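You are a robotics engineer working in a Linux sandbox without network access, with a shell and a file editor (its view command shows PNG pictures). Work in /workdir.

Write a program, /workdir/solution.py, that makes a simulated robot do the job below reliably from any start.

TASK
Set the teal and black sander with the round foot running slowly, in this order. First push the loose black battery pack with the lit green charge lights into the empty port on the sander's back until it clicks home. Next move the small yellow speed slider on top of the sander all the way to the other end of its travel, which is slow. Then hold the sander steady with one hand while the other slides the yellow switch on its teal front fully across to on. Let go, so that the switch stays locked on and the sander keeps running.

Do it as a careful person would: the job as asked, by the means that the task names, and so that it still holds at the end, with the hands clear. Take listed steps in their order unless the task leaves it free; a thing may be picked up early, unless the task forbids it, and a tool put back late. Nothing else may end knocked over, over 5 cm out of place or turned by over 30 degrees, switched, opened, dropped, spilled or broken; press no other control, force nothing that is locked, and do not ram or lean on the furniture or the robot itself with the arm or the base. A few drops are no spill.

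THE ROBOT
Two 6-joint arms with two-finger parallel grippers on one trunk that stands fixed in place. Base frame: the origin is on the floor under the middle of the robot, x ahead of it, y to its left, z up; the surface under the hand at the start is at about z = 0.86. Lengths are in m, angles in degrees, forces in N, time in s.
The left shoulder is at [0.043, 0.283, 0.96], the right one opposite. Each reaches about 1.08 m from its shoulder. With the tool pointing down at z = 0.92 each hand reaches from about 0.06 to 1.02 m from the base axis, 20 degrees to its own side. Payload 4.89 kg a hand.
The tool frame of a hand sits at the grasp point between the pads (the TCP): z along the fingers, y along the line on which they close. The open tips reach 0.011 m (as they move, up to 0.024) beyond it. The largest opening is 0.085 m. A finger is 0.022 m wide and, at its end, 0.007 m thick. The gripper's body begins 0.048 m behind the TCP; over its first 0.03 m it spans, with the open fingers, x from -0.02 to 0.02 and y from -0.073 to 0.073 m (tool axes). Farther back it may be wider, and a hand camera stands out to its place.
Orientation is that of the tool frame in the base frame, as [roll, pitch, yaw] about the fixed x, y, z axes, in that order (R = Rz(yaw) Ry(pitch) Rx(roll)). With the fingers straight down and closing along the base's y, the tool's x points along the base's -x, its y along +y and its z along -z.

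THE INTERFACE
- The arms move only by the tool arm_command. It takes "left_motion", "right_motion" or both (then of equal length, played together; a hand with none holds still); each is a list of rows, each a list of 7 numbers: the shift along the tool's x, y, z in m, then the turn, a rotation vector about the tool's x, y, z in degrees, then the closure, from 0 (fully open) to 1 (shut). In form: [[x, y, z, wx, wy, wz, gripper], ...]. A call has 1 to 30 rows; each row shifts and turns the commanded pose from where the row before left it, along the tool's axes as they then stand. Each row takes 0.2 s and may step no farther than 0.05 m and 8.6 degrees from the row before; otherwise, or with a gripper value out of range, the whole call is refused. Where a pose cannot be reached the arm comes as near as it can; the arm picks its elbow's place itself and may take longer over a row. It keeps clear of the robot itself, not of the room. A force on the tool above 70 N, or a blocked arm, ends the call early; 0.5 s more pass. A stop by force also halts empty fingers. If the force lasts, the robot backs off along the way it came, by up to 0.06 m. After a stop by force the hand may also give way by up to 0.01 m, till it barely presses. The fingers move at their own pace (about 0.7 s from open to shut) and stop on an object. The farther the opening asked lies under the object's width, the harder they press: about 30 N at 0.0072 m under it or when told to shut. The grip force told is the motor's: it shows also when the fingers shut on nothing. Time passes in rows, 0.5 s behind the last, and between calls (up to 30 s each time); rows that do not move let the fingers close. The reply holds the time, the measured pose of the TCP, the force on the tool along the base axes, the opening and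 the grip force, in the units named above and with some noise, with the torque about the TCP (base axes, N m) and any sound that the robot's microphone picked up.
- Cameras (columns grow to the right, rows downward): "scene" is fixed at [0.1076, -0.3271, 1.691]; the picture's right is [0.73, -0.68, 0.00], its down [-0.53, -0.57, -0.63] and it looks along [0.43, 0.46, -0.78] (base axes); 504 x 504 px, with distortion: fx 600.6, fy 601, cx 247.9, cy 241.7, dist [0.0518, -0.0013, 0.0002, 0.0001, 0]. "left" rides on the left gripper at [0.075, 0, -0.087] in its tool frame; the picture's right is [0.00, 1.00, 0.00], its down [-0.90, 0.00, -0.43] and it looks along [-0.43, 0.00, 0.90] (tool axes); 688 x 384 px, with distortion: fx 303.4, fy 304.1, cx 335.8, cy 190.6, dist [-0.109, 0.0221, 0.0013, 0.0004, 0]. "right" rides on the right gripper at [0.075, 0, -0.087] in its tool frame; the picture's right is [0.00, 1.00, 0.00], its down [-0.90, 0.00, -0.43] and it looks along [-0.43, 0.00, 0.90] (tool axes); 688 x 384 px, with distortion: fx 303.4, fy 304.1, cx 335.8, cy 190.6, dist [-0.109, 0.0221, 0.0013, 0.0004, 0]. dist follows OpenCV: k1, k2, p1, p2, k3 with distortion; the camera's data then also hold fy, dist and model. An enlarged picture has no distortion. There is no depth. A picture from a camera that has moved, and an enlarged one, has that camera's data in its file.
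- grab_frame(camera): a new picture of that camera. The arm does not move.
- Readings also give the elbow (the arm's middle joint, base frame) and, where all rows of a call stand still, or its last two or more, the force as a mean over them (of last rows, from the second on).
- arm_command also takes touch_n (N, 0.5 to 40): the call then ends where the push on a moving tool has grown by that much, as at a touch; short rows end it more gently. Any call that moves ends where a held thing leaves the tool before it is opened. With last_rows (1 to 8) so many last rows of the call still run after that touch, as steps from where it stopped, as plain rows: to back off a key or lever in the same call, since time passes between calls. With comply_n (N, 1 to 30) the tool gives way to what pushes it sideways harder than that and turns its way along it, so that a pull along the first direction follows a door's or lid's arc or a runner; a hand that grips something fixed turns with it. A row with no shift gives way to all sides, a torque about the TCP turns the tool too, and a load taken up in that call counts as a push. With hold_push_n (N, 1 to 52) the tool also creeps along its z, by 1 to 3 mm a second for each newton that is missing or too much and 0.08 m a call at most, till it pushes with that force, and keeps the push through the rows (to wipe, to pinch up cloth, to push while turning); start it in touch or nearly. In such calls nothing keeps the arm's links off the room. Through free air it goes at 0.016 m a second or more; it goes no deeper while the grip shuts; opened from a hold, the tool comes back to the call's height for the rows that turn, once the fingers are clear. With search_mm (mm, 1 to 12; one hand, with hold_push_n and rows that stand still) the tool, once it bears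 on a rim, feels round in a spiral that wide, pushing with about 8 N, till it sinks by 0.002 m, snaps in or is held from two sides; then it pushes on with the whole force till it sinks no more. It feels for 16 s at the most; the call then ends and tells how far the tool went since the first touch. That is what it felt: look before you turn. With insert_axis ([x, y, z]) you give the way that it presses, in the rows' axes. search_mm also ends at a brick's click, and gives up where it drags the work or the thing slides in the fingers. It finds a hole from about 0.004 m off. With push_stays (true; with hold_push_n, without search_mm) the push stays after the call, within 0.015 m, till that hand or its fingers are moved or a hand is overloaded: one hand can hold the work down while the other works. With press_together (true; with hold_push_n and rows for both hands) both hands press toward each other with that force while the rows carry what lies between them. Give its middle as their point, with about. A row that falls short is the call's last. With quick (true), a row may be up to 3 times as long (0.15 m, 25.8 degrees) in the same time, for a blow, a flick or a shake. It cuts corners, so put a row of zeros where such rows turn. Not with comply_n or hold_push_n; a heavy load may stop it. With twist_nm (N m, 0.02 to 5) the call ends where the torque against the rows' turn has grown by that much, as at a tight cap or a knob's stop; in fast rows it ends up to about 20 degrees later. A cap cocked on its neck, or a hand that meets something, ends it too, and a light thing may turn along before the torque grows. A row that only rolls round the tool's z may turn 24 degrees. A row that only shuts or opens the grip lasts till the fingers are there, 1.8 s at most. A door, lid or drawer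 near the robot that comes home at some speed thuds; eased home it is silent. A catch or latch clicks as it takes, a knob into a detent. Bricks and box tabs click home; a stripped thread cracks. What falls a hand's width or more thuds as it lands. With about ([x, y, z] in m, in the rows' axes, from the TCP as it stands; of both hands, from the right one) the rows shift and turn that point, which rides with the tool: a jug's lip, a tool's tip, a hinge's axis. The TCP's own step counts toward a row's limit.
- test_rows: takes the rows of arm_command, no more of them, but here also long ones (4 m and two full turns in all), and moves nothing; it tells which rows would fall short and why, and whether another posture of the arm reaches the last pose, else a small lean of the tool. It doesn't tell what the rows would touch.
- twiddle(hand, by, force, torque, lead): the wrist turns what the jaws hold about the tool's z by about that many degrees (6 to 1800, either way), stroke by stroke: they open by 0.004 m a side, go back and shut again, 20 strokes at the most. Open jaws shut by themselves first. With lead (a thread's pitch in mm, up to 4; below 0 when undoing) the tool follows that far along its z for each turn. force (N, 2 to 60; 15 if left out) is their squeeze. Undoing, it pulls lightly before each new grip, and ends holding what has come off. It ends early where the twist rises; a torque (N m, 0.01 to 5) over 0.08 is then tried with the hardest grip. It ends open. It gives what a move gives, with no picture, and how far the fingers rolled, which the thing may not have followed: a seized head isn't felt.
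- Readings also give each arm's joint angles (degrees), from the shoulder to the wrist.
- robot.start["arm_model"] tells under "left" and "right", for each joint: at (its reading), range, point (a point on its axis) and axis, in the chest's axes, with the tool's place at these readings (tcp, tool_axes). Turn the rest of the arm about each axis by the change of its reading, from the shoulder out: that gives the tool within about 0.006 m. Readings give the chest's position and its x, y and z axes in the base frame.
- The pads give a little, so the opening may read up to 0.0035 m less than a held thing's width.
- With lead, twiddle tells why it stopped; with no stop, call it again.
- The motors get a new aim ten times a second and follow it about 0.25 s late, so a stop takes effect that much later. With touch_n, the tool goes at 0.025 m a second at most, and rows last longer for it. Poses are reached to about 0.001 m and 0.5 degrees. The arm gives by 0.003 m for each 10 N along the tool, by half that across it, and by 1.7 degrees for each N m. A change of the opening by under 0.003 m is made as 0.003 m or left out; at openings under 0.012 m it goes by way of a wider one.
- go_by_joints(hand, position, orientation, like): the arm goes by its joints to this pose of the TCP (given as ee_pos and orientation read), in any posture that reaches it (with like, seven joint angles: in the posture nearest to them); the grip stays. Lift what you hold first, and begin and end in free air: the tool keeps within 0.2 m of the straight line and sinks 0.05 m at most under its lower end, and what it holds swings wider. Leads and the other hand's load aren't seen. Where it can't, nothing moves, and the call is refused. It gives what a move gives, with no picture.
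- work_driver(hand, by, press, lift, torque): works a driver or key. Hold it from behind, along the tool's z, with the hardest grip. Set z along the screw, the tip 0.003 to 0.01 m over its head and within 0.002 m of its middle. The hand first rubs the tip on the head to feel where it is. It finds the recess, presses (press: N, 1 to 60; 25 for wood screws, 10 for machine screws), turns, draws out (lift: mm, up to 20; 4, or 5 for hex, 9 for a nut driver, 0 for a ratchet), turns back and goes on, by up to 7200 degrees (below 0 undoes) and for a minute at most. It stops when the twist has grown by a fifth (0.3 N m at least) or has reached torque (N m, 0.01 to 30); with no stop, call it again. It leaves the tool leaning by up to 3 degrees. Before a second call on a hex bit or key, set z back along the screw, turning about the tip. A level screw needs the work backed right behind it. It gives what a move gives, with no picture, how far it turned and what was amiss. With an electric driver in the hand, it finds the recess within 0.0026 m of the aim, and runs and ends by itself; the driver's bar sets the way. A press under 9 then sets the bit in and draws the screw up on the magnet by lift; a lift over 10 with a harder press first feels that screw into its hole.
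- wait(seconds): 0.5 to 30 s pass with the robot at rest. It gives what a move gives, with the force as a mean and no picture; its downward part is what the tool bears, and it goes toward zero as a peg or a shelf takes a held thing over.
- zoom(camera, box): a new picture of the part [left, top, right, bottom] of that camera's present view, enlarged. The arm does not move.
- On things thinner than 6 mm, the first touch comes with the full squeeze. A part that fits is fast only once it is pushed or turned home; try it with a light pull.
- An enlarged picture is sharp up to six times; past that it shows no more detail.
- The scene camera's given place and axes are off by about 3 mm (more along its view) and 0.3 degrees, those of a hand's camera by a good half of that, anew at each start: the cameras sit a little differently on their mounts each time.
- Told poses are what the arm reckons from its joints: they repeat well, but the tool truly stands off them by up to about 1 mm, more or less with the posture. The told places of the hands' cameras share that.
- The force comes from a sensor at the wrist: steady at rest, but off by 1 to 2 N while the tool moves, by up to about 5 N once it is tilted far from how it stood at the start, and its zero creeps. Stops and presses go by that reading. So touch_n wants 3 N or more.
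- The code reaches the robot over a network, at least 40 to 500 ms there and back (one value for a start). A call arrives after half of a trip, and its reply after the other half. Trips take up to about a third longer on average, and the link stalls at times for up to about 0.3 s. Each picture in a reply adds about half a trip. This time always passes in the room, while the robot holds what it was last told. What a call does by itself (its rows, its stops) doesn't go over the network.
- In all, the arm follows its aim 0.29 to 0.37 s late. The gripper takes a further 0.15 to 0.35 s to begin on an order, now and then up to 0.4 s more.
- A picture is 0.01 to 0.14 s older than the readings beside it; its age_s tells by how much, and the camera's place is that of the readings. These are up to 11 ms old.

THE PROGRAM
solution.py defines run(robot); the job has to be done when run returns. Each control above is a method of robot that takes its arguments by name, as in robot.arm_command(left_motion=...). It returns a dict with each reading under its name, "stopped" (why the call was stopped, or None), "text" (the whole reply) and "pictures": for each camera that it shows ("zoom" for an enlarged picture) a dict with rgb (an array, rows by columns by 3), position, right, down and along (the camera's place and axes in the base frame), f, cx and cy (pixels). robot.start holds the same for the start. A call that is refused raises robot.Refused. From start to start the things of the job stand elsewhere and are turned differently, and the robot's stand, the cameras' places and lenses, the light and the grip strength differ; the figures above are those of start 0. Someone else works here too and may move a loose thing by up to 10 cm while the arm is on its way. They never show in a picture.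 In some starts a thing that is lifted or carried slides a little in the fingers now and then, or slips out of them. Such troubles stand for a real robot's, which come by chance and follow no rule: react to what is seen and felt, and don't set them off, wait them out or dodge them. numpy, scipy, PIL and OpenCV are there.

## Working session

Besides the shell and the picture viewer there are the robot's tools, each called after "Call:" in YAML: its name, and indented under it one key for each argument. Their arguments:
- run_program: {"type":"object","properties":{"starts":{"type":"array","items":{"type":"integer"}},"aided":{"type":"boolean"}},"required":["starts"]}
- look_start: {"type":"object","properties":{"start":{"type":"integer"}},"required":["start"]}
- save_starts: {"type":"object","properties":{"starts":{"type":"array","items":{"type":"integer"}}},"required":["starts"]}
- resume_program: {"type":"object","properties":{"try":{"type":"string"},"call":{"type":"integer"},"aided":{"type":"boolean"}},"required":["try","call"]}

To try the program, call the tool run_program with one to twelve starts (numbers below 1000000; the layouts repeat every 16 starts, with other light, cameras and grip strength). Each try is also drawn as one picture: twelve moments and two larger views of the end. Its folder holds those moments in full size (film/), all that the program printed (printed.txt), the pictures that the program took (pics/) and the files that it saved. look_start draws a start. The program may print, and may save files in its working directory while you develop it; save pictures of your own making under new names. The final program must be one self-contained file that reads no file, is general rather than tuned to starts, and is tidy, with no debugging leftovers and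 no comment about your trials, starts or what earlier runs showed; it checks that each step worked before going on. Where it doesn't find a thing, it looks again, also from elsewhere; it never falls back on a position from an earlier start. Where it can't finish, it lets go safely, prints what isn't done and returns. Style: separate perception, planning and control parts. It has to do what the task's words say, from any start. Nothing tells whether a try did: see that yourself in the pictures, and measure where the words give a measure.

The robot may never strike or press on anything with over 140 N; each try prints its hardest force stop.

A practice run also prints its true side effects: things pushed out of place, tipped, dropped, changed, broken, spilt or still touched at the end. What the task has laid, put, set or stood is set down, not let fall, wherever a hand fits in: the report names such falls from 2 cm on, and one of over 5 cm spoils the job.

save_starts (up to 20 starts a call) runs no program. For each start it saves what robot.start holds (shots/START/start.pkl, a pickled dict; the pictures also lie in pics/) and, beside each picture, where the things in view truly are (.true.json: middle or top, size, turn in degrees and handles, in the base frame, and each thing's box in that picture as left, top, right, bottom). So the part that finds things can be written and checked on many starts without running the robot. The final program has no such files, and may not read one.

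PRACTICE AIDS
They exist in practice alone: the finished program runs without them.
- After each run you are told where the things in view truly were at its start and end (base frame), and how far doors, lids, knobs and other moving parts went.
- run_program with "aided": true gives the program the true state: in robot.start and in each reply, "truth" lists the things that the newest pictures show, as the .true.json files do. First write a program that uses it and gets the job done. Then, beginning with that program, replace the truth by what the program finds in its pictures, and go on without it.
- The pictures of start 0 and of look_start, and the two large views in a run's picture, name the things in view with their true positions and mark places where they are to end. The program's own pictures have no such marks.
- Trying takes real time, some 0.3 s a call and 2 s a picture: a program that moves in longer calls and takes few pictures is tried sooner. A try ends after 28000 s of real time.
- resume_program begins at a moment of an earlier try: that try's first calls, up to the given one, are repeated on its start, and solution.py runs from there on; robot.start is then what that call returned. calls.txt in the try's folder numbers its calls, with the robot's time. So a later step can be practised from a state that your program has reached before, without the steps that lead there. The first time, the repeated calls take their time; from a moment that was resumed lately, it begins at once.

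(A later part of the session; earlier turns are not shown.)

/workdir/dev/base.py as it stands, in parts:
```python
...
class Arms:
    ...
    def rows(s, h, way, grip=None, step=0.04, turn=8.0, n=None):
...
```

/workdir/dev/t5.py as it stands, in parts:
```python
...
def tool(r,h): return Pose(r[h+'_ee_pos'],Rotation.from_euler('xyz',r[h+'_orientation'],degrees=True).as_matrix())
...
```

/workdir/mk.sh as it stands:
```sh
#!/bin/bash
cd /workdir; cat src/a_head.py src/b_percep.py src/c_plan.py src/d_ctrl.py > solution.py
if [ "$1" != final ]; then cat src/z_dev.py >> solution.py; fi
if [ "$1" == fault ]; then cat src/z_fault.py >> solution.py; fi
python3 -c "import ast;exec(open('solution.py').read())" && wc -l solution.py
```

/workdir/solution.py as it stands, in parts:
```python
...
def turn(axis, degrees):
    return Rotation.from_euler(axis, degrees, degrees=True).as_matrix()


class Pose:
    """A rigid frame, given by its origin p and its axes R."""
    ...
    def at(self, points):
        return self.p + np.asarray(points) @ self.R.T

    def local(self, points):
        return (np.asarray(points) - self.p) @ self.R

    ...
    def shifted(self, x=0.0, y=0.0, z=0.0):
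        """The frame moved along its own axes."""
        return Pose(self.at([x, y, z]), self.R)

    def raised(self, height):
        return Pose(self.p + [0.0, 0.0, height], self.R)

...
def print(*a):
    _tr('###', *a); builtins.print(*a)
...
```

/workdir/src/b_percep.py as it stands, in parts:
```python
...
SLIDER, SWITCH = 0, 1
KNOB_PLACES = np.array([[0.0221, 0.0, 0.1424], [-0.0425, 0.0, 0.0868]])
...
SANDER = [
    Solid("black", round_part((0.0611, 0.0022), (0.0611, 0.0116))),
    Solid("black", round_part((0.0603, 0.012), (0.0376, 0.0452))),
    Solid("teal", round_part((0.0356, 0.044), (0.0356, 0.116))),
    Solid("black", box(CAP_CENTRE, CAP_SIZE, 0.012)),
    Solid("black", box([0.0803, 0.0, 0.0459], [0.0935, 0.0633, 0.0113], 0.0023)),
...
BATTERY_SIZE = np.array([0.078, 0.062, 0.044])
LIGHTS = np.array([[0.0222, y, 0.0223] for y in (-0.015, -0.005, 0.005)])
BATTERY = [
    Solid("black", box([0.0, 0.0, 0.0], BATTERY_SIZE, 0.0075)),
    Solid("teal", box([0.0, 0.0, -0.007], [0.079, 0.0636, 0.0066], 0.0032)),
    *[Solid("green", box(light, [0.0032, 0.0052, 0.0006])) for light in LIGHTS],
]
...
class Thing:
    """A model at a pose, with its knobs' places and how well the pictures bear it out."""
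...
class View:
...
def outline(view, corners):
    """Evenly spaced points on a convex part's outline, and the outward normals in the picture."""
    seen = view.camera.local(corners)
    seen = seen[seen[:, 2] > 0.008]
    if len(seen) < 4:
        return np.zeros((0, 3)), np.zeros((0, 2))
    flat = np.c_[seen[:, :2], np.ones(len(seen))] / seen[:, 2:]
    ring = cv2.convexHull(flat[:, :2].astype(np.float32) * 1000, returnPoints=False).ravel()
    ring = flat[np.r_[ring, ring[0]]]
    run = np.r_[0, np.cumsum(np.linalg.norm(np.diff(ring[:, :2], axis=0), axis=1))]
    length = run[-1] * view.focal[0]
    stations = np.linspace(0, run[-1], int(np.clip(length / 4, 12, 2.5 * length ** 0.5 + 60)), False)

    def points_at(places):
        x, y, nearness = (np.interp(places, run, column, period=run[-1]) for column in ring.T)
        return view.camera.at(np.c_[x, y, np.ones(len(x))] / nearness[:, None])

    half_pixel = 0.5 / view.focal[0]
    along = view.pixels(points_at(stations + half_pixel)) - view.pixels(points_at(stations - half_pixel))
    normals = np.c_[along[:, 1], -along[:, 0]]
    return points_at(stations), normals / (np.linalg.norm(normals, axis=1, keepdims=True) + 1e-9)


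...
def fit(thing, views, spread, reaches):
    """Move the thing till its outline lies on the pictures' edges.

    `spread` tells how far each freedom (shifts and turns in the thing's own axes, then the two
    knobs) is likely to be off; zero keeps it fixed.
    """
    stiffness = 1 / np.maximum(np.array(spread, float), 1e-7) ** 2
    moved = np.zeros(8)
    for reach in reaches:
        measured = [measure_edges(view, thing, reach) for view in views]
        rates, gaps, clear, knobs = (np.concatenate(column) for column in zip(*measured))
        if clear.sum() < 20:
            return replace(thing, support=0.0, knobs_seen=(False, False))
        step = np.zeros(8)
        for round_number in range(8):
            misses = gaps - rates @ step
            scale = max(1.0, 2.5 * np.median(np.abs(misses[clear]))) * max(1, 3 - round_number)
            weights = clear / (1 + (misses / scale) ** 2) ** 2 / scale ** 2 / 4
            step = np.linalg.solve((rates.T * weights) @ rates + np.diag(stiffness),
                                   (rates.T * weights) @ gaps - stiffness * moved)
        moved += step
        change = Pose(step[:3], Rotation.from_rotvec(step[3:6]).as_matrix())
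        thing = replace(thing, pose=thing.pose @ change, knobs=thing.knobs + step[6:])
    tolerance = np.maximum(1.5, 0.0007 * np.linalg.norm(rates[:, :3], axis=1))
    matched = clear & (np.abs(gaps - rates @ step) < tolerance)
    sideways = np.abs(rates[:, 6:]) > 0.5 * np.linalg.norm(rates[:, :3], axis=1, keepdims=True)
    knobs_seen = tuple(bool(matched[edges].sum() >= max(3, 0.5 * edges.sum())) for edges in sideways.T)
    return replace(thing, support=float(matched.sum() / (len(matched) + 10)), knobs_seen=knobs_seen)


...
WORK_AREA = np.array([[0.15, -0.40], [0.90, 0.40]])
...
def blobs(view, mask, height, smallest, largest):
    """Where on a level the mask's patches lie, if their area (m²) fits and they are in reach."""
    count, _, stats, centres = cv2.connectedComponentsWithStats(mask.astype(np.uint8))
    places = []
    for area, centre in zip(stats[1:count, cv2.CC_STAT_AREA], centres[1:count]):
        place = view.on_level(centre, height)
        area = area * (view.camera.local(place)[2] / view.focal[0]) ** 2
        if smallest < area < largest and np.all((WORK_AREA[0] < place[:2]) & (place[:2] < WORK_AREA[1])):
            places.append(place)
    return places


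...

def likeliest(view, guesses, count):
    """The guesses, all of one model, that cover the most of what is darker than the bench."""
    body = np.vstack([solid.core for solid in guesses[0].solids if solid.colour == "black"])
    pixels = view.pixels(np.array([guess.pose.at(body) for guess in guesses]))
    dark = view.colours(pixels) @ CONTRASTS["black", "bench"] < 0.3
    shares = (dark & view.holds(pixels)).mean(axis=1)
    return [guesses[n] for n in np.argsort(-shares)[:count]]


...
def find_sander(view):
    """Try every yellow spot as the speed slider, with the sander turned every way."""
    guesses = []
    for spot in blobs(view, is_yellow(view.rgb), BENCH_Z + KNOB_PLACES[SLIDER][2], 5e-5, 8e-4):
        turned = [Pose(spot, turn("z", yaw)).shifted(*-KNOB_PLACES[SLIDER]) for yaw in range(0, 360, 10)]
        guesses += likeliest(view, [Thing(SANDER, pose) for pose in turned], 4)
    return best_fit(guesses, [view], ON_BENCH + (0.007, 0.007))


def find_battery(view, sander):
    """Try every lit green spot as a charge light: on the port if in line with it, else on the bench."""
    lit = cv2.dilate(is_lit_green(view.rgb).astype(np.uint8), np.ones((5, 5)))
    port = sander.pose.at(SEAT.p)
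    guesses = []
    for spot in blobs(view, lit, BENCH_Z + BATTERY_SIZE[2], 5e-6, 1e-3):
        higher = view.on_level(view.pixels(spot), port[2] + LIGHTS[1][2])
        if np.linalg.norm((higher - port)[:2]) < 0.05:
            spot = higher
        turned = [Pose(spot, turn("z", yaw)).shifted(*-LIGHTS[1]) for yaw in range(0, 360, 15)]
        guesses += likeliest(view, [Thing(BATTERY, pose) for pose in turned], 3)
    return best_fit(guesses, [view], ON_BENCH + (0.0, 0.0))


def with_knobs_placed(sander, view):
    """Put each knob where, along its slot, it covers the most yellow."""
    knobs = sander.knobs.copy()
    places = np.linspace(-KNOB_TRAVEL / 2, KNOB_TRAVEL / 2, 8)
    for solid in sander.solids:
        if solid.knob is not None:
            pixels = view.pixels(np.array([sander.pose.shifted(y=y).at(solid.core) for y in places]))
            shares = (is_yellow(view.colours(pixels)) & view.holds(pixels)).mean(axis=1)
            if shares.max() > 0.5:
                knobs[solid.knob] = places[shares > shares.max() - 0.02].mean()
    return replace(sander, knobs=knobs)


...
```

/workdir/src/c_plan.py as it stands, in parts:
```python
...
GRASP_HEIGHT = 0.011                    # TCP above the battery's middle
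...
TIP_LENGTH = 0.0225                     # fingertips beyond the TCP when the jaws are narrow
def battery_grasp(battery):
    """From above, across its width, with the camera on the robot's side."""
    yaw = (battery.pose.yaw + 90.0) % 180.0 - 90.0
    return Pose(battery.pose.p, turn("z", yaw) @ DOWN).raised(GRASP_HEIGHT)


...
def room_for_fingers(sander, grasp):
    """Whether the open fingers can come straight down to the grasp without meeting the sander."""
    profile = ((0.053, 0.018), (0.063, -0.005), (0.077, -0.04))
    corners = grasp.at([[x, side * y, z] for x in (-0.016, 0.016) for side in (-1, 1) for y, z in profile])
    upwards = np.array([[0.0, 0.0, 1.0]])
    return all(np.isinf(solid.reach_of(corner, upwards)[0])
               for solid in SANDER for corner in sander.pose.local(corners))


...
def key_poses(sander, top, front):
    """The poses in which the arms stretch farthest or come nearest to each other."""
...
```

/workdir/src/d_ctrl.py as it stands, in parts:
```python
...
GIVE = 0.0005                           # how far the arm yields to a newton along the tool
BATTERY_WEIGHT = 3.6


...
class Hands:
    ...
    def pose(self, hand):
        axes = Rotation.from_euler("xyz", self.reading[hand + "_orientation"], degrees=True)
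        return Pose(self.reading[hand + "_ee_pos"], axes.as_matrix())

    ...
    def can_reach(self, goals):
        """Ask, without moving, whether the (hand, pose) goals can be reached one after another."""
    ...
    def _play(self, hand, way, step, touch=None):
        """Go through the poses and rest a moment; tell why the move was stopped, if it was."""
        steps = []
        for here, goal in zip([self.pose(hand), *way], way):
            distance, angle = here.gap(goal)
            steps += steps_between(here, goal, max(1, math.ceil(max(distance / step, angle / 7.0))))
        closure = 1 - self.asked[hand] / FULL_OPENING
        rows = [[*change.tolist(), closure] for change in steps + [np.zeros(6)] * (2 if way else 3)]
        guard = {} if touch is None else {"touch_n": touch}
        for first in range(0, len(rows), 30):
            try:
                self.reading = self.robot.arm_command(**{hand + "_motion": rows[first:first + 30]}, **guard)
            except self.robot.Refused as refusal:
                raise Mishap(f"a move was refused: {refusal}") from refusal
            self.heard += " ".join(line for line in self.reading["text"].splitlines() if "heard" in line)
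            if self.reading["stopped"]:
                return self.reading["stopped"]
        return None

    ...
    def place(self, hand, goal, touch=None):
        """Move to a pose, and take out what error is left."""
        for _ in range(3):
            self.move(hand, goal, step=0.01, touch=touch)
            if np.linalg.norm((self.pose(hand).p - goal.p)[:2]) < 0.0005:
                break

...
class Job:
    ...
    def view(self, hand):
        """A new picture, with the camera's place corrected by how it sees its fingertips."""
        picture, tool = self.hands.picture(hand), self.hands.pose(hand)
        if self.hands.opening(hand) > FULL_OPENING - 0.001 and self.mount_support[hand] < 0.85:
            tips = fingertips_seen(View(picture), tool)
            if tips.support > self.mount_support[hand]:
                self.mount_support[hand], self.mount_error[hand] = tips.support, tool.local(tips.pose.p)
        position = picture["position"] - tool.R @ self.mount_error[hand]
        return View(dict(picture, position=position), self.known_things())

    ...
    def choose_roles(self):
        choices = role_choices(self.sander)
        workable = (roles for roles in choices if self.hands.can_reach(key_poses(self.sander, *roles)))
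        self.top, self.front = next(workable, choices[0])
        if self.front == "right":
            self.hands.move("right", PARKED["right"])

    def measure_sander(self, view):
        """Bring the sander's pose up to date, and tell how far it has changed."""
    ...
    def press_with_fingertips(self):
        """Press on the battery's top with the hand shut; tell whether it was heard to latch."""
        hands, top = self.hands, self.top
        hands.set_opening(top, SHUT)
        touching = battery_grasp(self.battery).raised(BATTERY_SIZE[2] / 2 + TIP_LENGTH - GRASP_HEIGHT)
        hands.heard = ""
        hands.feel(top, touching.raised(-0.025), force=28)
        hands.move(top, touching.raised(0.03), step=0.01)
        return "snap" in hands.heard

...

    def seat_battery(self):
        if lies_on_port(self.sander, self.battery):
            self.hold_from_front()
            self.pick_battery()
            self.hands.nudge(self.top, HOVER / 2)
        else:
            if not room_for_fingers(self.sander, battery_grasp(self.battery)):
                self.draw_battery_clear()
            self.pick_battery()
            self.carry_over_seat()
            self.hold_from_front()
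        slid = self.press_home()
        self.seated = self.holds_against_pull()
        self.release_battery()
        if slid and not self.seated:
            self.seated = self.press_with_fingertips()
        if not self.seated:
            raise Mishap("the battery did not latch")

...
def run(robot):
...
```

Call:
run_program:
  starts: [1,2,3,4,5,6,9,10,12]
  aided: true

```text
start 1: the program ran to its end; ended at 204 s after 96 calls; force stops 0; side effects: none; picture: runs/028_start1/film.png
truly, at the start (base frame, m): sander middle [0.634, 0.039, 0.929], turned -110.0 degrees; sander speed slider middle [0.621, 0.037, 1.002], slid to 0.014 (shut 0.0, open 0.014); sander switch middle [0.566, 0.072, 0.947], slid to 0.0 (shut 0.0, open 0.014); new sanding disc middle [0.6, -0.14, 0.861], turned 90.0 degrees; new sanding disc middle [0.75, -0.14, 0.861], turned 90.0 degrees; varnished door middle [0.675, 0.385, 0.869], turned 90.0 degrees; battery pack middle [0.4, 0.05, 0.882], turned 90.0 degrees; used sanding disc middle [0.603, 0.051, 0.861], turned 70.0 degrees
truly, at the end (base frame, m): sander middle [0.634, 0.039, 0.929], turned -110.0 degrees; sander speed slider middle [0.626, 0.05, 1.002], slid to 0.0 (shut 0.0, open 0.014); sander switch middle [0.561, 0.058, 0.947], slid to 0.014 (shut 0.0, open 0.014); varnished door middle [0.675, 0.385, 0.869], turned 90.0 degrees; new sanding disc middle [0.6, -0.14, 0.861], turned 90.0 degrees; used sanding disc middle [0.603, 0.051, 0.861], turned 70.0 degrees; battery pack middle [0.683, 0.022, 0.934], turned 70.0 degrees
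truly, parts that move: sander speed slider slides from 0 (shut) to 14 (open) mm: 14 at the start, -0 to 14 on the way, 0 at the end; sander switch slides from 0 (shut) to 14 (open) mm: 0 at the start, 0 to 14 on the way, 14 at the end; heat gun switch slides from 0 (shut) to 24 (open) mm: 0 at the start, 0 to 0 on the way, 0 at the end
scenario ['battery', -0.1, 0.0, 45]
The sander runs slowly.

start 2: the program ran to its end; ended at 228 s after 108 calls; force stops 0; side effects: none; picture: runs/028_start2/film.png
truly, at the start (base frame, m): sander middle [0.649, 0.029, 0.929], turned -101.0 degrees; sander speed slider middle [0.637, 0.024, 1.002], slid to 0.014 (shut 0.0, open 0.014); sander switch middle [0.577, 0.05, 0.947], slid to 0.0 (shut 0.0, open 0.014); battery pack middle [0.4, 0.0, 0.882], turned 90.0 degrees; new sanding disc middle [0.6, -0.19, 0.861], turned 90.0 degrees; used sanding disc middle [0.617, 0.035, 0.861], turned 79.0 degrees; new sanding disc middle [0.75, -0.19, 0.861], turned 90.0 degrees
truly, at the end (base frame, m): sander middle [0.65, 0.029, 0.929], turned -100.0 degrees; sander speed slider middle [0.64, 0.037, 1.002], slid to 0.0 (shut 0.0, open 0.014); sander switch middle [0.574, 0.035, 0.947], slid to 0.014 (shut 0.0, open 0.014); new sanding disc middle [0.6, -0.19, 0.861], turned 90.0 degrees; varnished door middle [0.675, 0.335, 0.869], turned 90.0 degrees; new sanding disc middle [0.75, -0.19, 0.861], turned 90.0 degrees
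truly, parts that move: sander speed slider slides from 0 (shut) to 14 (open) mm: 14 at the start, -0 to 14 on the way, 0 at the end; sander switch slides from 0 (shut) to 14 (open) mm: 0 at the start, 0 to 14 on the way, 14 at the end
scenario ['drop', 0.01]
While pushing the battery home: the battery does not hang free in the hand
The sander runs slowly.

start 3: the program ran to its end; ended at 251 s after 112 calls; force stops 0; side effects: none; picture: runs/028_start3/film.png
truly, at the start (base frame, m): sander middle [0.64, -0.011, 0.929], turned -82.0 degrees; sander speed slider middle [0.63, -0.02, 1.002], slid to 0.014 (shut 0.0, open 0.014); sander switch middle [0.564, -0.015, 0.947], slid to 0.0 (shut 0.0, open 0.014); new sanding disc middle [0.6, -0.19, 0.861], turned 90.0 degrees; new sanding disc middle [0.75, -0.19, 0.861], turned 90.0 degrees; battery pack middle [0.4, 0.0, 0.882], turned 90.0 degrees; used sanding disc middle [0.607, -0.016, 0.861], turned 98.0 degrees; varnished door middle [0.675, 0.335, 0.869], turned 90.0 degrees
truly, at the end (base frame, m): sander middle [0.64, -0.012, 0.929], turned -81.0 degrees; sander speed slider middle [0.628, -0.006, 1.002], slid to 0.0 (shut 0.0, open 0.014); sander switch middle [0.567, -0.03, 0.947], slid to 0.014 (shut 0.0, open 0.014); new sanding disc middle [0.6, -0.19, 0.861], turned 90.0 degrees; varnished door middle [0.675, 0.335, 0.869], turned 90.0 degrees
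truly, parts that move: sander speed slider slides from 0 (shut) to 14 (open) mm: 14 at the start, -0 to 14 on the way, 0 at the end; sander switch slides from 0 (shut) to 14 (open) mm: 0 at the start, 0 to 14 on the way, 14 at the end; heat gun switch slides from 0 (shut) to 24 (open) mm: 0 at the start, 0 to 0 on the way, 0 at the end
scenario ['hoverdrop']
While pushing the battery home: the battery is not in the hand
The sander runs slowly.

start 4: the program ran to its end; ended at 178 s after 81 calls; force stops 0; side effects: none; picture: runs/028_start4/film.png
truly, at the start (base frame, m): sander middle [0.695, -0.009, 0.929], turned -106.0 degrees; sander speed slider middle [0.682, -0.013, 1.002], slid to 0.014 (shut 0.0, open 0.014); sander switch middle [0.624, 0.018, 0.947], slid to 0.0 (shut 0.0, open 0.014); new sanding disc middle [0.65, -0.19, 0.861], turned 90.0 degrees; battery pack middle [0.45, 0.0, 0.882], turned 90.0 degrees; varnished door middle [0.725, 0.335, 0.869], turned 90.0 degrees; used sanding disc middle [0.663, 0.0, 0.861], turned 74.0 degrees; new sanding disc middle [0.8, -0.19, 0.861], turned 90.0 degrees
truly, at the end (base frame, m): sander middle [0.696, -0.009, 0.929], turned -105.0 degrees; sander speed slider middle [0.687, 0.001, 1.002], slid to 0.0 (shut 0.0, open 0.014); sander switch middle [0.621, 0.004, 0.947], slid to 0.014 (shut 0.0, open 0.014); new sanding disc middle [0.65, -0.19, 0.861], turned 90.0 degrees; varnished door middle [0.725, 0.335, 0.869], turned 90.0 degrees
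truly, parts that move: sander speed slider slides from 0 (shut) to 14 (open) mm: 14 at the start, -0 to 14 on the way, 0 at the end; sander switch slides from 0 (shut) to 14 (open) mm: 0 at the start, 0 to 14 on the way, 14 at the end
scenario ['tips']
The sander runs slowly.

start 5: the program ran to its end; ended at 255 s after 119 calls; force stops 0; side effects: none; picture: runs/028_start5/film.png
truly, at the start (base frame, m): sander middle [0.639, 0.067, 0.929], turned -70.0 degrees; sander speed slider middle [0.631, 0.056, 1.002], slid to 0.014 (shut 0.0, open 0.014); sander switch middle [0.566, 0.047, 0.947], slid to 0.0 (shut 0.0, open 0.014); new sanding disc middle [0.6, -0.14, 0.861], turned 90.0 degrees; battery pack middle [0.4, 0.05, 0.882], turned 90.0 degrees; used sanding disc middle [0.608, 0.055, 0.861], turned 110.0 degrees; varnished door middle [0.675, 0.385, 0.869], turned 90.0 degrees; new sanding disc middle [0.75, -0.14, 0.861], turned 90.0 degrees; heat gun middle [0.875, 0.058, 0.949], turned -65.0 degrees
truly, at the end (base frame, m): sander middle [0.639, 0.066, 0.929], turned -69.0 degrees; sander speed slider middle [0.626, 0.068, 1.002], slid to 0.0 (shut 0.0, open 0.014); sander switch middle [0.571, 0.032, 0.947], slid to 0.014 (shut 0.0, open 0.014); varnished door middle [0.675, 0.385, 0.869], turned 90.0 degrees; new sanding disc middle [0.6, -0.14, 0.861], turned 90.0 degrees; battery pack middle [0.687, 0.085, 0.934], turned 111.0 degrees; used sanding disc middle [0.608, 0.054, 0.861], turned 111.0 degrees
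truly, parts that move: sander speed slider slides from 0 (shut) to 14 (open) mm: 14 at the start, -0 to 14 on the way, 0 at the end; sander switch slides from 0 (shut) to 14 (open) mm: 0 at the start, 0 to 14 on the way, 14 at the end; heat gun switch slides from 0 (shut) to 24 (open) mm: 0 at the start, 0 to 0 on the way, 0 at the end
scenario ['afterlatch']
While pushing the battery home: injected
The sander runs slowly.

start 6: the program ran to its end; ended at 308 s after 120 calls; force stops 0; side effects: none; picture: runs/028_start6/film.png
truly, at the start (base frame, m): sander middle [0.631, 0.001, 0.929], turned -59.0 degrees; sander speed slider middle [0.626, -0.011, 1.002], slid to 0.014 (shut 0.0, open 0.014); sander switch middle [0.563, -0.032, 0.947], slid to 0.0 (shut 0.0, open 0.014); new sanding disc middle [0.6, -0.19, 0.861], turned 90.0 degrees; battery pack middle [0.4, 0.0, 0.882], turned 90.0 degrees; used sanding disc middle [0.603, -0.016, 0.861], turned 121.0 degrees; new sanding disc middle [0.75, -0.19, 0.861], turned 90.0 degrees
truly, at the end (base frame, m): sander middle [0.631, 0.001, 0.929], turned -58.0 degrees; sander speed slider middle [0.618, 0.001, 1.002], slid to 0.0 (shut 0.0, open 0.014); sander switch middle [0.57, -0.045, 0.947], slid to 0.014 (shut 0.0, open 0.014); new sanding disc middle [0.6, -0.19, 0.861], turned 90.0 degrees; varnished door middle [0.675, 0.335, 0.869], turned 90.0 degrees; battery pack middle [0.675, 0.028, 0.934], turned 122.0 degrees; new sanding disc middle [0.75, -0.19, 0.861], turned 90.0 degrees
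truly, parts that move: sander speed slider slides from 0 (shut) to 14 (open) mm: 14 at the start, -0 to 14 on the way, 0 at the end; sander switch slides from 0 (shut) to 14 (open) mm: 0 at the start, 0 to 14 on the way, 14 at the end; heat gun switch slides from 0 (shut) to 24 (open) mm: 0 at the start, 0 to 0 on the way, 0 at the end
scenario ['drop', 0.07]
While pushing the battery home: the battery does not hang free in the hand
The sander runs slowly.

start 9: the program ran to its end; ended at 238 s after 121 calls; force stops 0; side effects: none; picture: runs/028_start9/film.png
truly, at the start (base frame, m): sander middle [0.598, 0.076, 0.929], turned -84.0 degrees; sander speed slider middle [0.588, 0.068, 1.002], slid to 0.014 (shut 0.0, open 0.014); sander switch middle [0.522, 0.076, 0.947], slid to 0.0 (shut 0.0, open 0.014); new sanding disc middle [0.55, -0.14, 0.861], turned 90.0 degrees; battery pack middle [0.35, 0.05, 0.882], turned 90.0 degrees; used sanding disc middle [0.565, 0.073, 0.861], turned 96.0 degrees; new sanding disc middle [0.7, -0.14, 0.861], turned 90.0 degrees; varnished door middle [0.625, 0.385, 0.869], turned 90.0 degrees; heat gun switch middle [0.85, 0.07, 1.044], slid to 0.0 (shut 0.0, open 0.024)
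truly, at the end (base frame, m): sander middle [0.665, 0.045, 0.929], turned -59.0 degrees; sander speed slider middle [0.652, 0.046, 1.002], slid to 0.0 (shut 0.0, open 0.014); sander switch middle [0.604, 0.001, 0.947], slid to 0.014 (shut 0.0, open 0.014); varnished door middle [0.625, 0.385, 0.869], turned 90.0 degrees; new sanding disc middle [0.55, -0.14, 0.861], turned 90.0 degrees; battery pack middle [0.71, 0.072, 0.934], turned 121.0 degrees; new sanding disc middle [0.7, -0.14, 0.861], turned 90.0 degrees
truly, parts that move: sander speed slider slides from 0 (shut) to 14 (open) mm: 14 at the start, -0 to 14 on the way, 0 at the end; sander switch slides from 0 (shut) to 14 (open) mm: 0 at the start, 0 to 14 on the way, 14 at the end; heat gun switch slides from 0 (shut) to 24 (open) mm: 0 at the start, 0 to 0 on the way, 0 at the end
scenario ['sander', 0.07, -0.04, 25]
While pushing the battery home: the sander has been moved
The sander runs slowly.

start 10: the program ran to its end; ended at 315 s after 137 calls; force stops 0; side effects: heat gun was pushed out of place; picture: runs/028_start10/film.png
truly, at the start (base frame, m): sander middle [0.642, -0.016, 0.929], turned -95.0 degrees; sander speed slider middle [0.63, -0.022, 1.002], slid to 0.014 (shut 0.0, open 0.014); sander switch middle [0.567, -0.003, 0.947], slid to 0.0 (shut 0.0, open 0.014); new sanding disc middle [0.6, -0.19, 0.861], turned 90.0 degrees; varnished door middle [0.675, 0.335, 0.869], turned 90.0 degrees; battery pack middle [0.4, 0.0, 0.882], turned 90.0 degrees; used sanding disc middle [0.609, -0.013, 0.861], turned 85.0 degrees; new sanding disc middle [0.75, -0.19, 0.861], turned 90.0 degrees
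truly, at the end (base frame, m): sander middle [0.73, 0.007, 0.929], turned -114.0 degrees; sander speed slider middle [0.723, 0.018, 1.002], slid to 0.0 (shut 0.0, open 0.014); sander switch middle [0.658, 0.031, 0.947], slid to 0.014 (shut 0.0, open 0.014); new sanding disc middle [0.6, -0.19, 0.861], turned 90.0 degrees; varnished door middle [0.675, 0.335, 0.869], turned 90.0 degrees; new sanding disc middle [0.75, -0.19, 0.861], turned 90.0 degrees
truly, parts that move: sander speed slider slides from 0 (shut) to 14 (open) mm: 14 at the start, -0 to 14 on the way, 0 at the end; sander switch slides from 0 (shut) to 14 (open) mm: 0 at the start, 0 to 14 on the way, 14 at the end; heat gun switch slides from 0 (shut) to 24 (open) mm: 0 at the start, 0 to 0 on the way, 0 at the end
scenario ['sander', 0.09, 0.03, -20]
While pushing the battery home: the sander is not where it was
While pushing the battery home: something is in the battery's way
The sander runs slowly.

start 12: the program ran to its end; ended at 211 s after 102 calls; force stops 0; side effects: none; picture: runs/028_start12/film.png
truly, at the start (base frame, m): sander middle [0.603, 0.0, 0.929], turned -90.0 degrees; sander speed slider middle [0.592, -0.007, 1.002], slid to 0.014 (shut 0.0, open 0.014); sander switch middle [0.528, 0.007, 0.947], slid to 0.0 (shut 0.0, open 0.014); varnished door middle [0.625, 0.335, 0.869], turned 90.0 degrees; new sanding disc middle [0.55, -0.19, 0.861], turned 90.0 degrees; used sanding disc middle [0.57, 0.0, 0.861], turned 90.0 degrees; battery pack middle [0.35, 0.0, 0.882], turned 90.0 degrees
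truly, at the end (base frame, m): sander middle [0.603, 0.0, 0.929], turned -90.0 degrees; sander speed slider middle [0.592, 0.007, 1.002], slid to 0.0 (shut 0.0, open 0.014); sander switch middle [0.528, -0.008, 0.947], slid to 0.014 (shut 0.0, open 0.014); new sanding disc middle [0.55, -0.19, 0.861], turned 90.0 degrees; varnished door middle [0.625, 0.335, 0.869], turned 90.0 degrees; new sanding disc middle [0.7, -0.19, 0.861], turned 90.0 degrees; battery pack middle [0.655, 0.0, 0.934], turned 90.0 degrees
truly, parts that move: sander speed slider slides from 0 (shut) to 14 (open) mm: 14 at the start, -0 to 14 on the way, 0 at the end; sander switch slides from 0 (shut) to 14 (open) mm: 0 at the start, 0 to 14 on the way, 14 at the end
scenario ['battery', 0.03, -0.095, 70]
While pushing the battery home: the battery is not where it was
The sander runs slowly.
```

```bash
cd /workdir && ./mk.sh final && awk 'length>100{print FILENAME":"FNR": "length}' src/[a-d]*.py; python3 -m pyflakes solution.py 2>&1 | head; python3 - <<'EOF'
import re
s=open('/workdir/solution.py').read()
for n in set(re.findall(r'^(?:def |class )?([A-Za-z_]+)\b(?: =|\()',s,re.M))|set(re.findall(r'def (\w+)',s)):
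    if len(re.findall(r'\b'+n+r'\b',s))<2: print('unused',n)
EOF
sed -n '/^class Job/,$p' src/d_ctrl.py | sed -n '60,215p'
```

```text
1039 solution.py
src/b_percep.py:181: 101
src/b_percep.py:188: 105
src/b_percep.py:273: 103
src/b_percep.py:297: 105
src/b_percep.py:332: 105
src/b_percep.py:338: 104
src/b_percep.py:357: 101
src/c_plan.py:37: 107
src/d_ctrl.py:73: 108
src/d_ctrl.py:76: 105
src/d_ctrl.py:155: 104
src/d_ctrl.py:177: 103
src/d_ctrl.py:316: 103
src/d_ctrl.py:337: 102
python3.13: No module named pyflakes
unused __matmul__

    def measure_sander(self, view):
        """Bring the sander's pose up to date, and tell how far it has changed."""
        gripped = self.hands.grips(self.top, CAP_SIZE[1])
        sander = follow(self.sander, [view], GRIPPED if gripped else LOOSE)
        if sander is None:
            raise Mishap("the sander is not where it was")
        shift, self.sander = self.sander.pose.gap(sander.pose)[0], sander
        return shift

    def glance_at_sander(self):
        """Where the parked front hand can see the sander, check that it has not been moved."""
        view = self.view(self.front)
        seen = follow(self.sander, [view]) or find_sander(view)
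        if seen:
            distance, angle = self.sander.pose.gap(seen.pose)
            if distance > 0.02 or angle > 10:
                raise Mishap("the sander has been moved")

    def measure_held(self, view):
        """Measure how the battery lies in the hand."""
        hand = self.hands.pose(self.top)
        battery = follow_held(Thing(BATTERY, hand @ self.held), view)
        if battery is None or not self.hands.grips(self.top, BATTERY_SIZE[1]):
            raise Mishap("the battery is not in the hand")
        self.held = hand.inverse() @ battery.pose
        tilt = math.degrees(math.acos(min(1.0, -self.held.R[2, 2])))
        if abs(self.held.p[0]) > 0.012 or self.held.p[2] > GRASP_HEIGHT + 0.016 or tilt > 10:
            raise Mishap("the battery lies badly in the hand")

    def measure_both(self):
        """One picture serves for both things, so that the camera's own error drops out."""
        view = self.view(self.top)
        self.measure_held(view)
        return self.measure_sander(view)

    # ---- holding the sander ----

    def take_hold(self, hand, plan, distance):
        """Line up till a look from that distance finds the sander unmoved, then grip its cap."""
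        hands = self.hands
        hands.set_opening(hand, FULL_OPENING)
        for _ in range(4):
            hands.move(hand, plan(self.sander).shifted(z=-distance))
            if self.measure_sander(self.view(hand)) < 0.008:
                break
        else:
            raise Mishap("the sander does not stay put")
        goal = plan(self.sander)
        hands.move(hand, goal.shifted(z=-0.05), goal, step=0.005, touch=5)
        hands.set_opening(hand, SHUT)
        if not hands.grips(hand, CAP_SIZE[1]):
            raise Mishap(f"the {hand} hand missed the sander's cap")

    def hold_from_front(self):
        if not self.hands.grips(self.front, CAP_SIZE[1]):
            self.take_hold(self.front, front_hold, 0.09)

    # ---- the battery ----

    def grip_battery(self, plan, width):
        """Line up till a look from above finds the battery unmoved, then grip it."""
        hands, top = self.hands, self.top
        hands.set_opening(top, FULL_OPENING)
        for _ in range(5):
            above = plan(self.battery).raised(0.06)
            if hands.pose(top).p[2] > CLEAR_Z - 0.03:
                hands.move(top, above.raised(CLEAR_Z - above.p[2]))
            hands.move(top, above, step=0.01, touch=8)
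            view = self.view(top)
            self.battery = follow(self.battery, [view]) or find_battery(view, self.sander)
            if self.battery is None:
                raise Mishap("the battery is not where it was")
            distance, angle = above.gap(plan(self.battery).raised(0.06))
            if distance < 0.006 and angle < 5:
                break
        else:
            raise Mishap("the battery does not stay put")
        self.unladen = hands.upward_force(top)
        goal = plan(self.battery)
        hands.move(top, goal.raised(0.04), goal, step=0.005, touch=5)
        hands.set_opening(top, SHUT)
        if not hands.grips(top, width):
            raise Mishap("the hand missed the battery")
        self.held = hands.pose(top).inverse() @ self.battery.pose
        self.put_down_way = []

    def pick_battery(self):
        self.grip_battery(battery_grasp, BATTERY_SIZE[1])
        self.measure_held(self.view(self.top))

    def draw_battery_clear(self):
        """Take the battery by its ends, and set it down farther from the sander."""
        self.grip_battery(lambda battery: end_grasp(battery, self.sander), BATTERY_SIZE[0])
        lifted = self.hands.pose(self.top).raised(CARRY_HEIGHT / 2)
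        self.hands.move(self.top, lifted, step=0.005, touch=12)
        self.carry(lifted.shifted(x=0.025), lifted.shifted(x=0.05))
        self.put_battery_down()
        self.release_battery()

    def release_battery(self):
        self.hands.set_opening(self.top, FULL_OPENING)
        self.battery, self.held = Thing(BATTERY, self.hands.pose(self.top) @ self.held), None
        self.hands.move(self.top, self.hands.pose(self.top).raised(0.05), step=0.01)

    def check_weight(self):
        if self.unladen - self.hands.upward_force(self.top) < BATTERY_WEIGHT / 2:
            raise Mishap("the battery does not hang free in the hand")

    def carry(self, *way):
        """Carry the battery leg by leg. Stop at any jolt, and go on only if it still hangs free."""
        jolts = 0
        for goal in way:
            while self.hands.feel(self.top, goal, force=3.5, step=0.01):
                self.check_weight()
                jolts += 1
                if jolts > 3 or np.linalg.norm(self.hands.force(self.top)[:2]) > 3.0:
                    raise Mishap("something is in the battery's way")
            self.hands.check_arrival(self.top, goal)
            self.check_weight()

    def carry_over_seat(self):
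        hands, top = self.hands, self.top
        self.glance_at_sander()
        lifted = hands.pose(top).raised(CARRY_HEIGHT)
        hands.move(top, lifted, step=0.005, touch=12)
        self.check_weight()
        self.carry(*carry_way(self.sander, lifted))
        self.carry(beside_seat(self.sander, self.held))
        self.measure_both()
        self.put_down_way = [beside_seat(self.sander, self.held)]
        self.carry(*self.put_down_way, seating(self.sander, self.held).raised(HOVER))
        self.put_down_way = []

    def press_home(self):
        """Set the battery on its seat and press it in; tell whether it slid in the fingers instead."""
        hands, top = self.hands, self.top
        self.measure_both()
        seat = seating(self.sander, self.held)
        hands.place(top, seat.raised(0.006), touch=6)
        hanging = hands.upward_force(top)
        if not hands.feel(top, seat.raised(-0.012), force=5):
            raise Mishap("the battery did not meet the port")
        hands.heard, level = "", hands.pose(top).p[2]
        for _ in range(10):
            hands.nudge(top, -0.002)
            push, sunk = hands.upward_force(top) - hanging, level - hands.pose(top).p[2]
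            if "snap" in hands.heard or push > 30 or sunk > 0.004:
                break
        hands.nudge(top, (push - 2) * GIVE)
        return "snap" not in hands.heard and sunk > 0.004

    def press_with_fingertips(self):
        """Press on the battery's top with the hand shut; tell whether it was heard to latch."""
        hands, top = self.hands, self.top
        hands.set_opening(top, SHUT)
```

```bash
cd /workdir && python3 - <<'EOF'
def sub(p,pairs):
    s=open(p).read()
    for a,b in pairs:
        assert s.count(a)==1,(p,a,s.count(a))
        s=s.replace(a,b)
    open(p,'w').write(s)
sub('src/b_percep.py',[
("""    stations = np.linspace(0, run[-1], int(np.clip(length / 4, 12, 2.5 * length ** 0.5 + 60)), False)
""","""    count = int(np.clip(length / 4, 12, 2.5 * length ** 0.5 + 60))
    stations = np.linspace(0, run[-1], count, endpoint=False)
"""),
("""    along = view.pixels(points_at(stations + half_pixel)) - view.pixels(points_at(stations - half_pixel))
""","""    ahead, behind = (view.pixels(points_at(stations + way * half_pixel)) for way in (1, -1))
    along = ahead - behind
"""),
("""    knobs_seen = tuple(bool(matched[edges].sum() >= max(3, 0.5 * edges.sum())) for edges in sideways.T)
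""","""    knobs_seen = tuple(bool(matched[edges].sum() >= max(3, 0.5 * edges.sum()))
                       for edges in sideways.T)
"""),
("""        if smallest < area < largest and np.all((WORK_AREA[0] < place[:2]) & (place[:2] < WORK_AREA[1])):
""","""        in_reach = np.all((WORK_AREA[0] < place[:2]) & (place[:2] < WORK_AREA[1]))
        if smallest < area < largest and in_reach:
"""),
("""        turned = [Pose(spot, turn("z", yaw)).shifted(*-KNOB_PLACES[SLIDER]) for yaw in range(0, 360, 10)]
        guesses += likeliest(view, [Thing(SANDER, pose) for pose in turned], 4)
""","""        guesses += likeliest(view, turned_about(spot, SANDER, KNOB_PLACES[SLIDER], 10), 4)
"""),
("""        turned = [Pose(spot, turn("z", yaw)).shifted(*-LIGHTS[1]) for yaw in range(0, 360, 15)]
        guesses += likeliest(view, [Thing(BATTERY, pose) for pose in turned], 3)
""","""        guesses += likeliest(view, turned_about(spot, BATTERY, LIGHTS[1], 15), 3)
"""),
('''def likeliest(view, guesses, count):''','''def turned_about(spot, solids, landmark, step):
    """A model with its landmark on the spot, turned every way in steps of so many degrees."""
    return [Thing(solids, Pose(spot, turn("z", yaw)).shifted(*-landmark))
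            for yaw in range(0, 360, step)]


def likeliest(view, guesses, count):'''),
('''"""Try every lit green spot as a charge light: on the port if in line with it, else on the bench."""''',
 '''"""Try every lit green spot as a charge light: on the port if in line with it, else lower."""'''),
("""            pixels = view.pixels(np.array([sander.pose.shifted(y=y).at(solid.core) for y in places]))
""","""            cores = np.array([sander.pose.shifted(y=y).at(solid.core) for y in places])
            pixels = view.pixels(cores)
"""),
])
sub('src/c_plan.py',[
("""    corners = grasp.at([[x, side * y, z] for x in (-0.016, 0.016) for side in (-1, 1) for y, z in profile])
""","""    corners = grasp.at([[x, side * y, z] for x in (-0.016, 0.016) for side in (-1, 1)
                        for y, z in profile])
"""),
])
sub('src/d_ctrl.py',[
("""                self.reading = self.robot.arm_command(**{hand + "_motion": rows[first:first + 30]}, **guard)
""","""                motion = {hand + "_motion": rows[first:first + 30]}
                self.reading = self.robot.arm_command(**motion, **guard)
"""),
("""            self.heard += " ".join(line for line in self.reading["text"].splitlines() if "heard" in line)
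""","""            lines = self.reading["text"].splitlines()
            self.heard += " ".join(line for line in lines if "heard" in line)
"""),
("""                self.mount_support[hand], self.mount_error[hand] = tips.support, tool.local(tips.pose.p)
""","""                self.mount_support[hand] = tips.support
                self.mount_error[hand] = tool.local(tips.pose.p)
"""),
("""        workable = (roles for roles in choices if self.hands.can_reach(key_poses(self.sander, *roles)))
""","""        workable = (roles for roles in choices
                    if self.hands.can_reach(key_poses(self.sander, *roles)))
"""),
('''"""Set the battery on its seat and press it in; tell whether it slid in the fingers instead."""''',
 '''"""Set the battery on its seat and press it in; tell if it slid in the fingers instead."""'''),
("""        touching = battery_grasp(self.battery).raised(BATTERY_SIZE[2] / 2 + TIP_LENGTH - GRASP_HEIGHT)
""","""        height = BATTERY_SIZE[2] / 2 + TIP_LENGTH - GRASP_HEIGHT
        touching = battery_grasp(self.battery).raised(height)
"""),
("""        return self.measure_sander(view)

    # ---- holding""","""        self.measure_sander(view)

    # ---- holding"""),
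("""    def seat_battery(self):
        if lies_on_port""","""    def seat_battery(self):
        if self.seated:
            return
        if lies_on_port"""),
("""BATTERY_WEIGHT = 3.6
""","""BATTERY_WEIGHT = 3.6                    # N
"""),
])
EOF
./mk.sh final; awk 'length>100{print FILENAME":"FNR": "length}' solution.py; grep -nE 'open\(|pickle|truth|start[0-9]|run [0-9]' solution.py; sed -n '/---- letting go/,$p' solution.py; cp solution.py solution_final_a.py
```

```text
1056 solution.py
    # ---- letting go ----

    def put_battery_down(self):
        hands, top = self.hands, self.top
        if self.put_down_way:
            hands.move(top, *self.put_down_way, step=0.01, touch=8)
        here = hands.pose(top)
        hands.feel(top, here.raised(BENCH_Z + BATTERY_SIZE[2] / 2 - here.p[2]), force=7, step=0.004)

    def rise(self, hand):
        height = CLEAR_Z - self.hands.pose(hand).p[2]
        if height > 0.005:
            self.hands.nudge(hand, height, step=0.015)

    def withdraw(self, hand):
        """Open a shut hand, and draw it back along its fingers if it is among the things."""
        hands = self.hands
        if hands.asked[hand] == SHUT:
            hands.set_opening(hand, FULL_OPENING)
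        here = hands.pose(hand)
        if here.R[2, 2] < -0.9:
            self.rise(hand)
        elif here.p[2] < CLEAR_Z - 0.03:
            hands.move(hand, here.shifted(z=-0.08), step=0.015)

    def park(self, hand):
        self.rise(hand)
        self.hands.move(hand, PARKED[hand])
        self.hands.set_opening(hand, FULL_OPENING)

    def let_go(self):
        """Set down what is held, and park both hands clear of everything."""
        actions = [(self.withdraw, self.top), (self.withdraw, self.front),
                   (self.park, self.front), (self.park, self.top)]
        if self.held and self.hands.opening(self.top) > BATTERY_SIZE[1] / 2:
            actions.insert(0, (self.put_battery_down,))
        self.held = None
        for action, *arguments in actions:
            try:
                action(*arguments)
            except Mishap as mishap:
                print("While letting go:", mishap)


def run(robot):
    job = Job(robot)
    steps = [("pushing the battery home", job.seat_battery),
             ("setting the speed slider", job.set_speed),
             ("switching the sander on", job.switch_on)]
    job.let_go()
    for _ in range(ATTEMPTS):
        try:
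            job.survey()
            job.choose_roles()
            while steps:
                steps[0][1]()
                steps.pop(0)
        except Mishap as mishap:
            print(f"While {steps[0][0]}: {mishap}")
        job.let_go()
        if not steps:
            print("The sander runs slowly.")
            return
    print("Not done: " + "; ".join(name for name, _ in steps))
```

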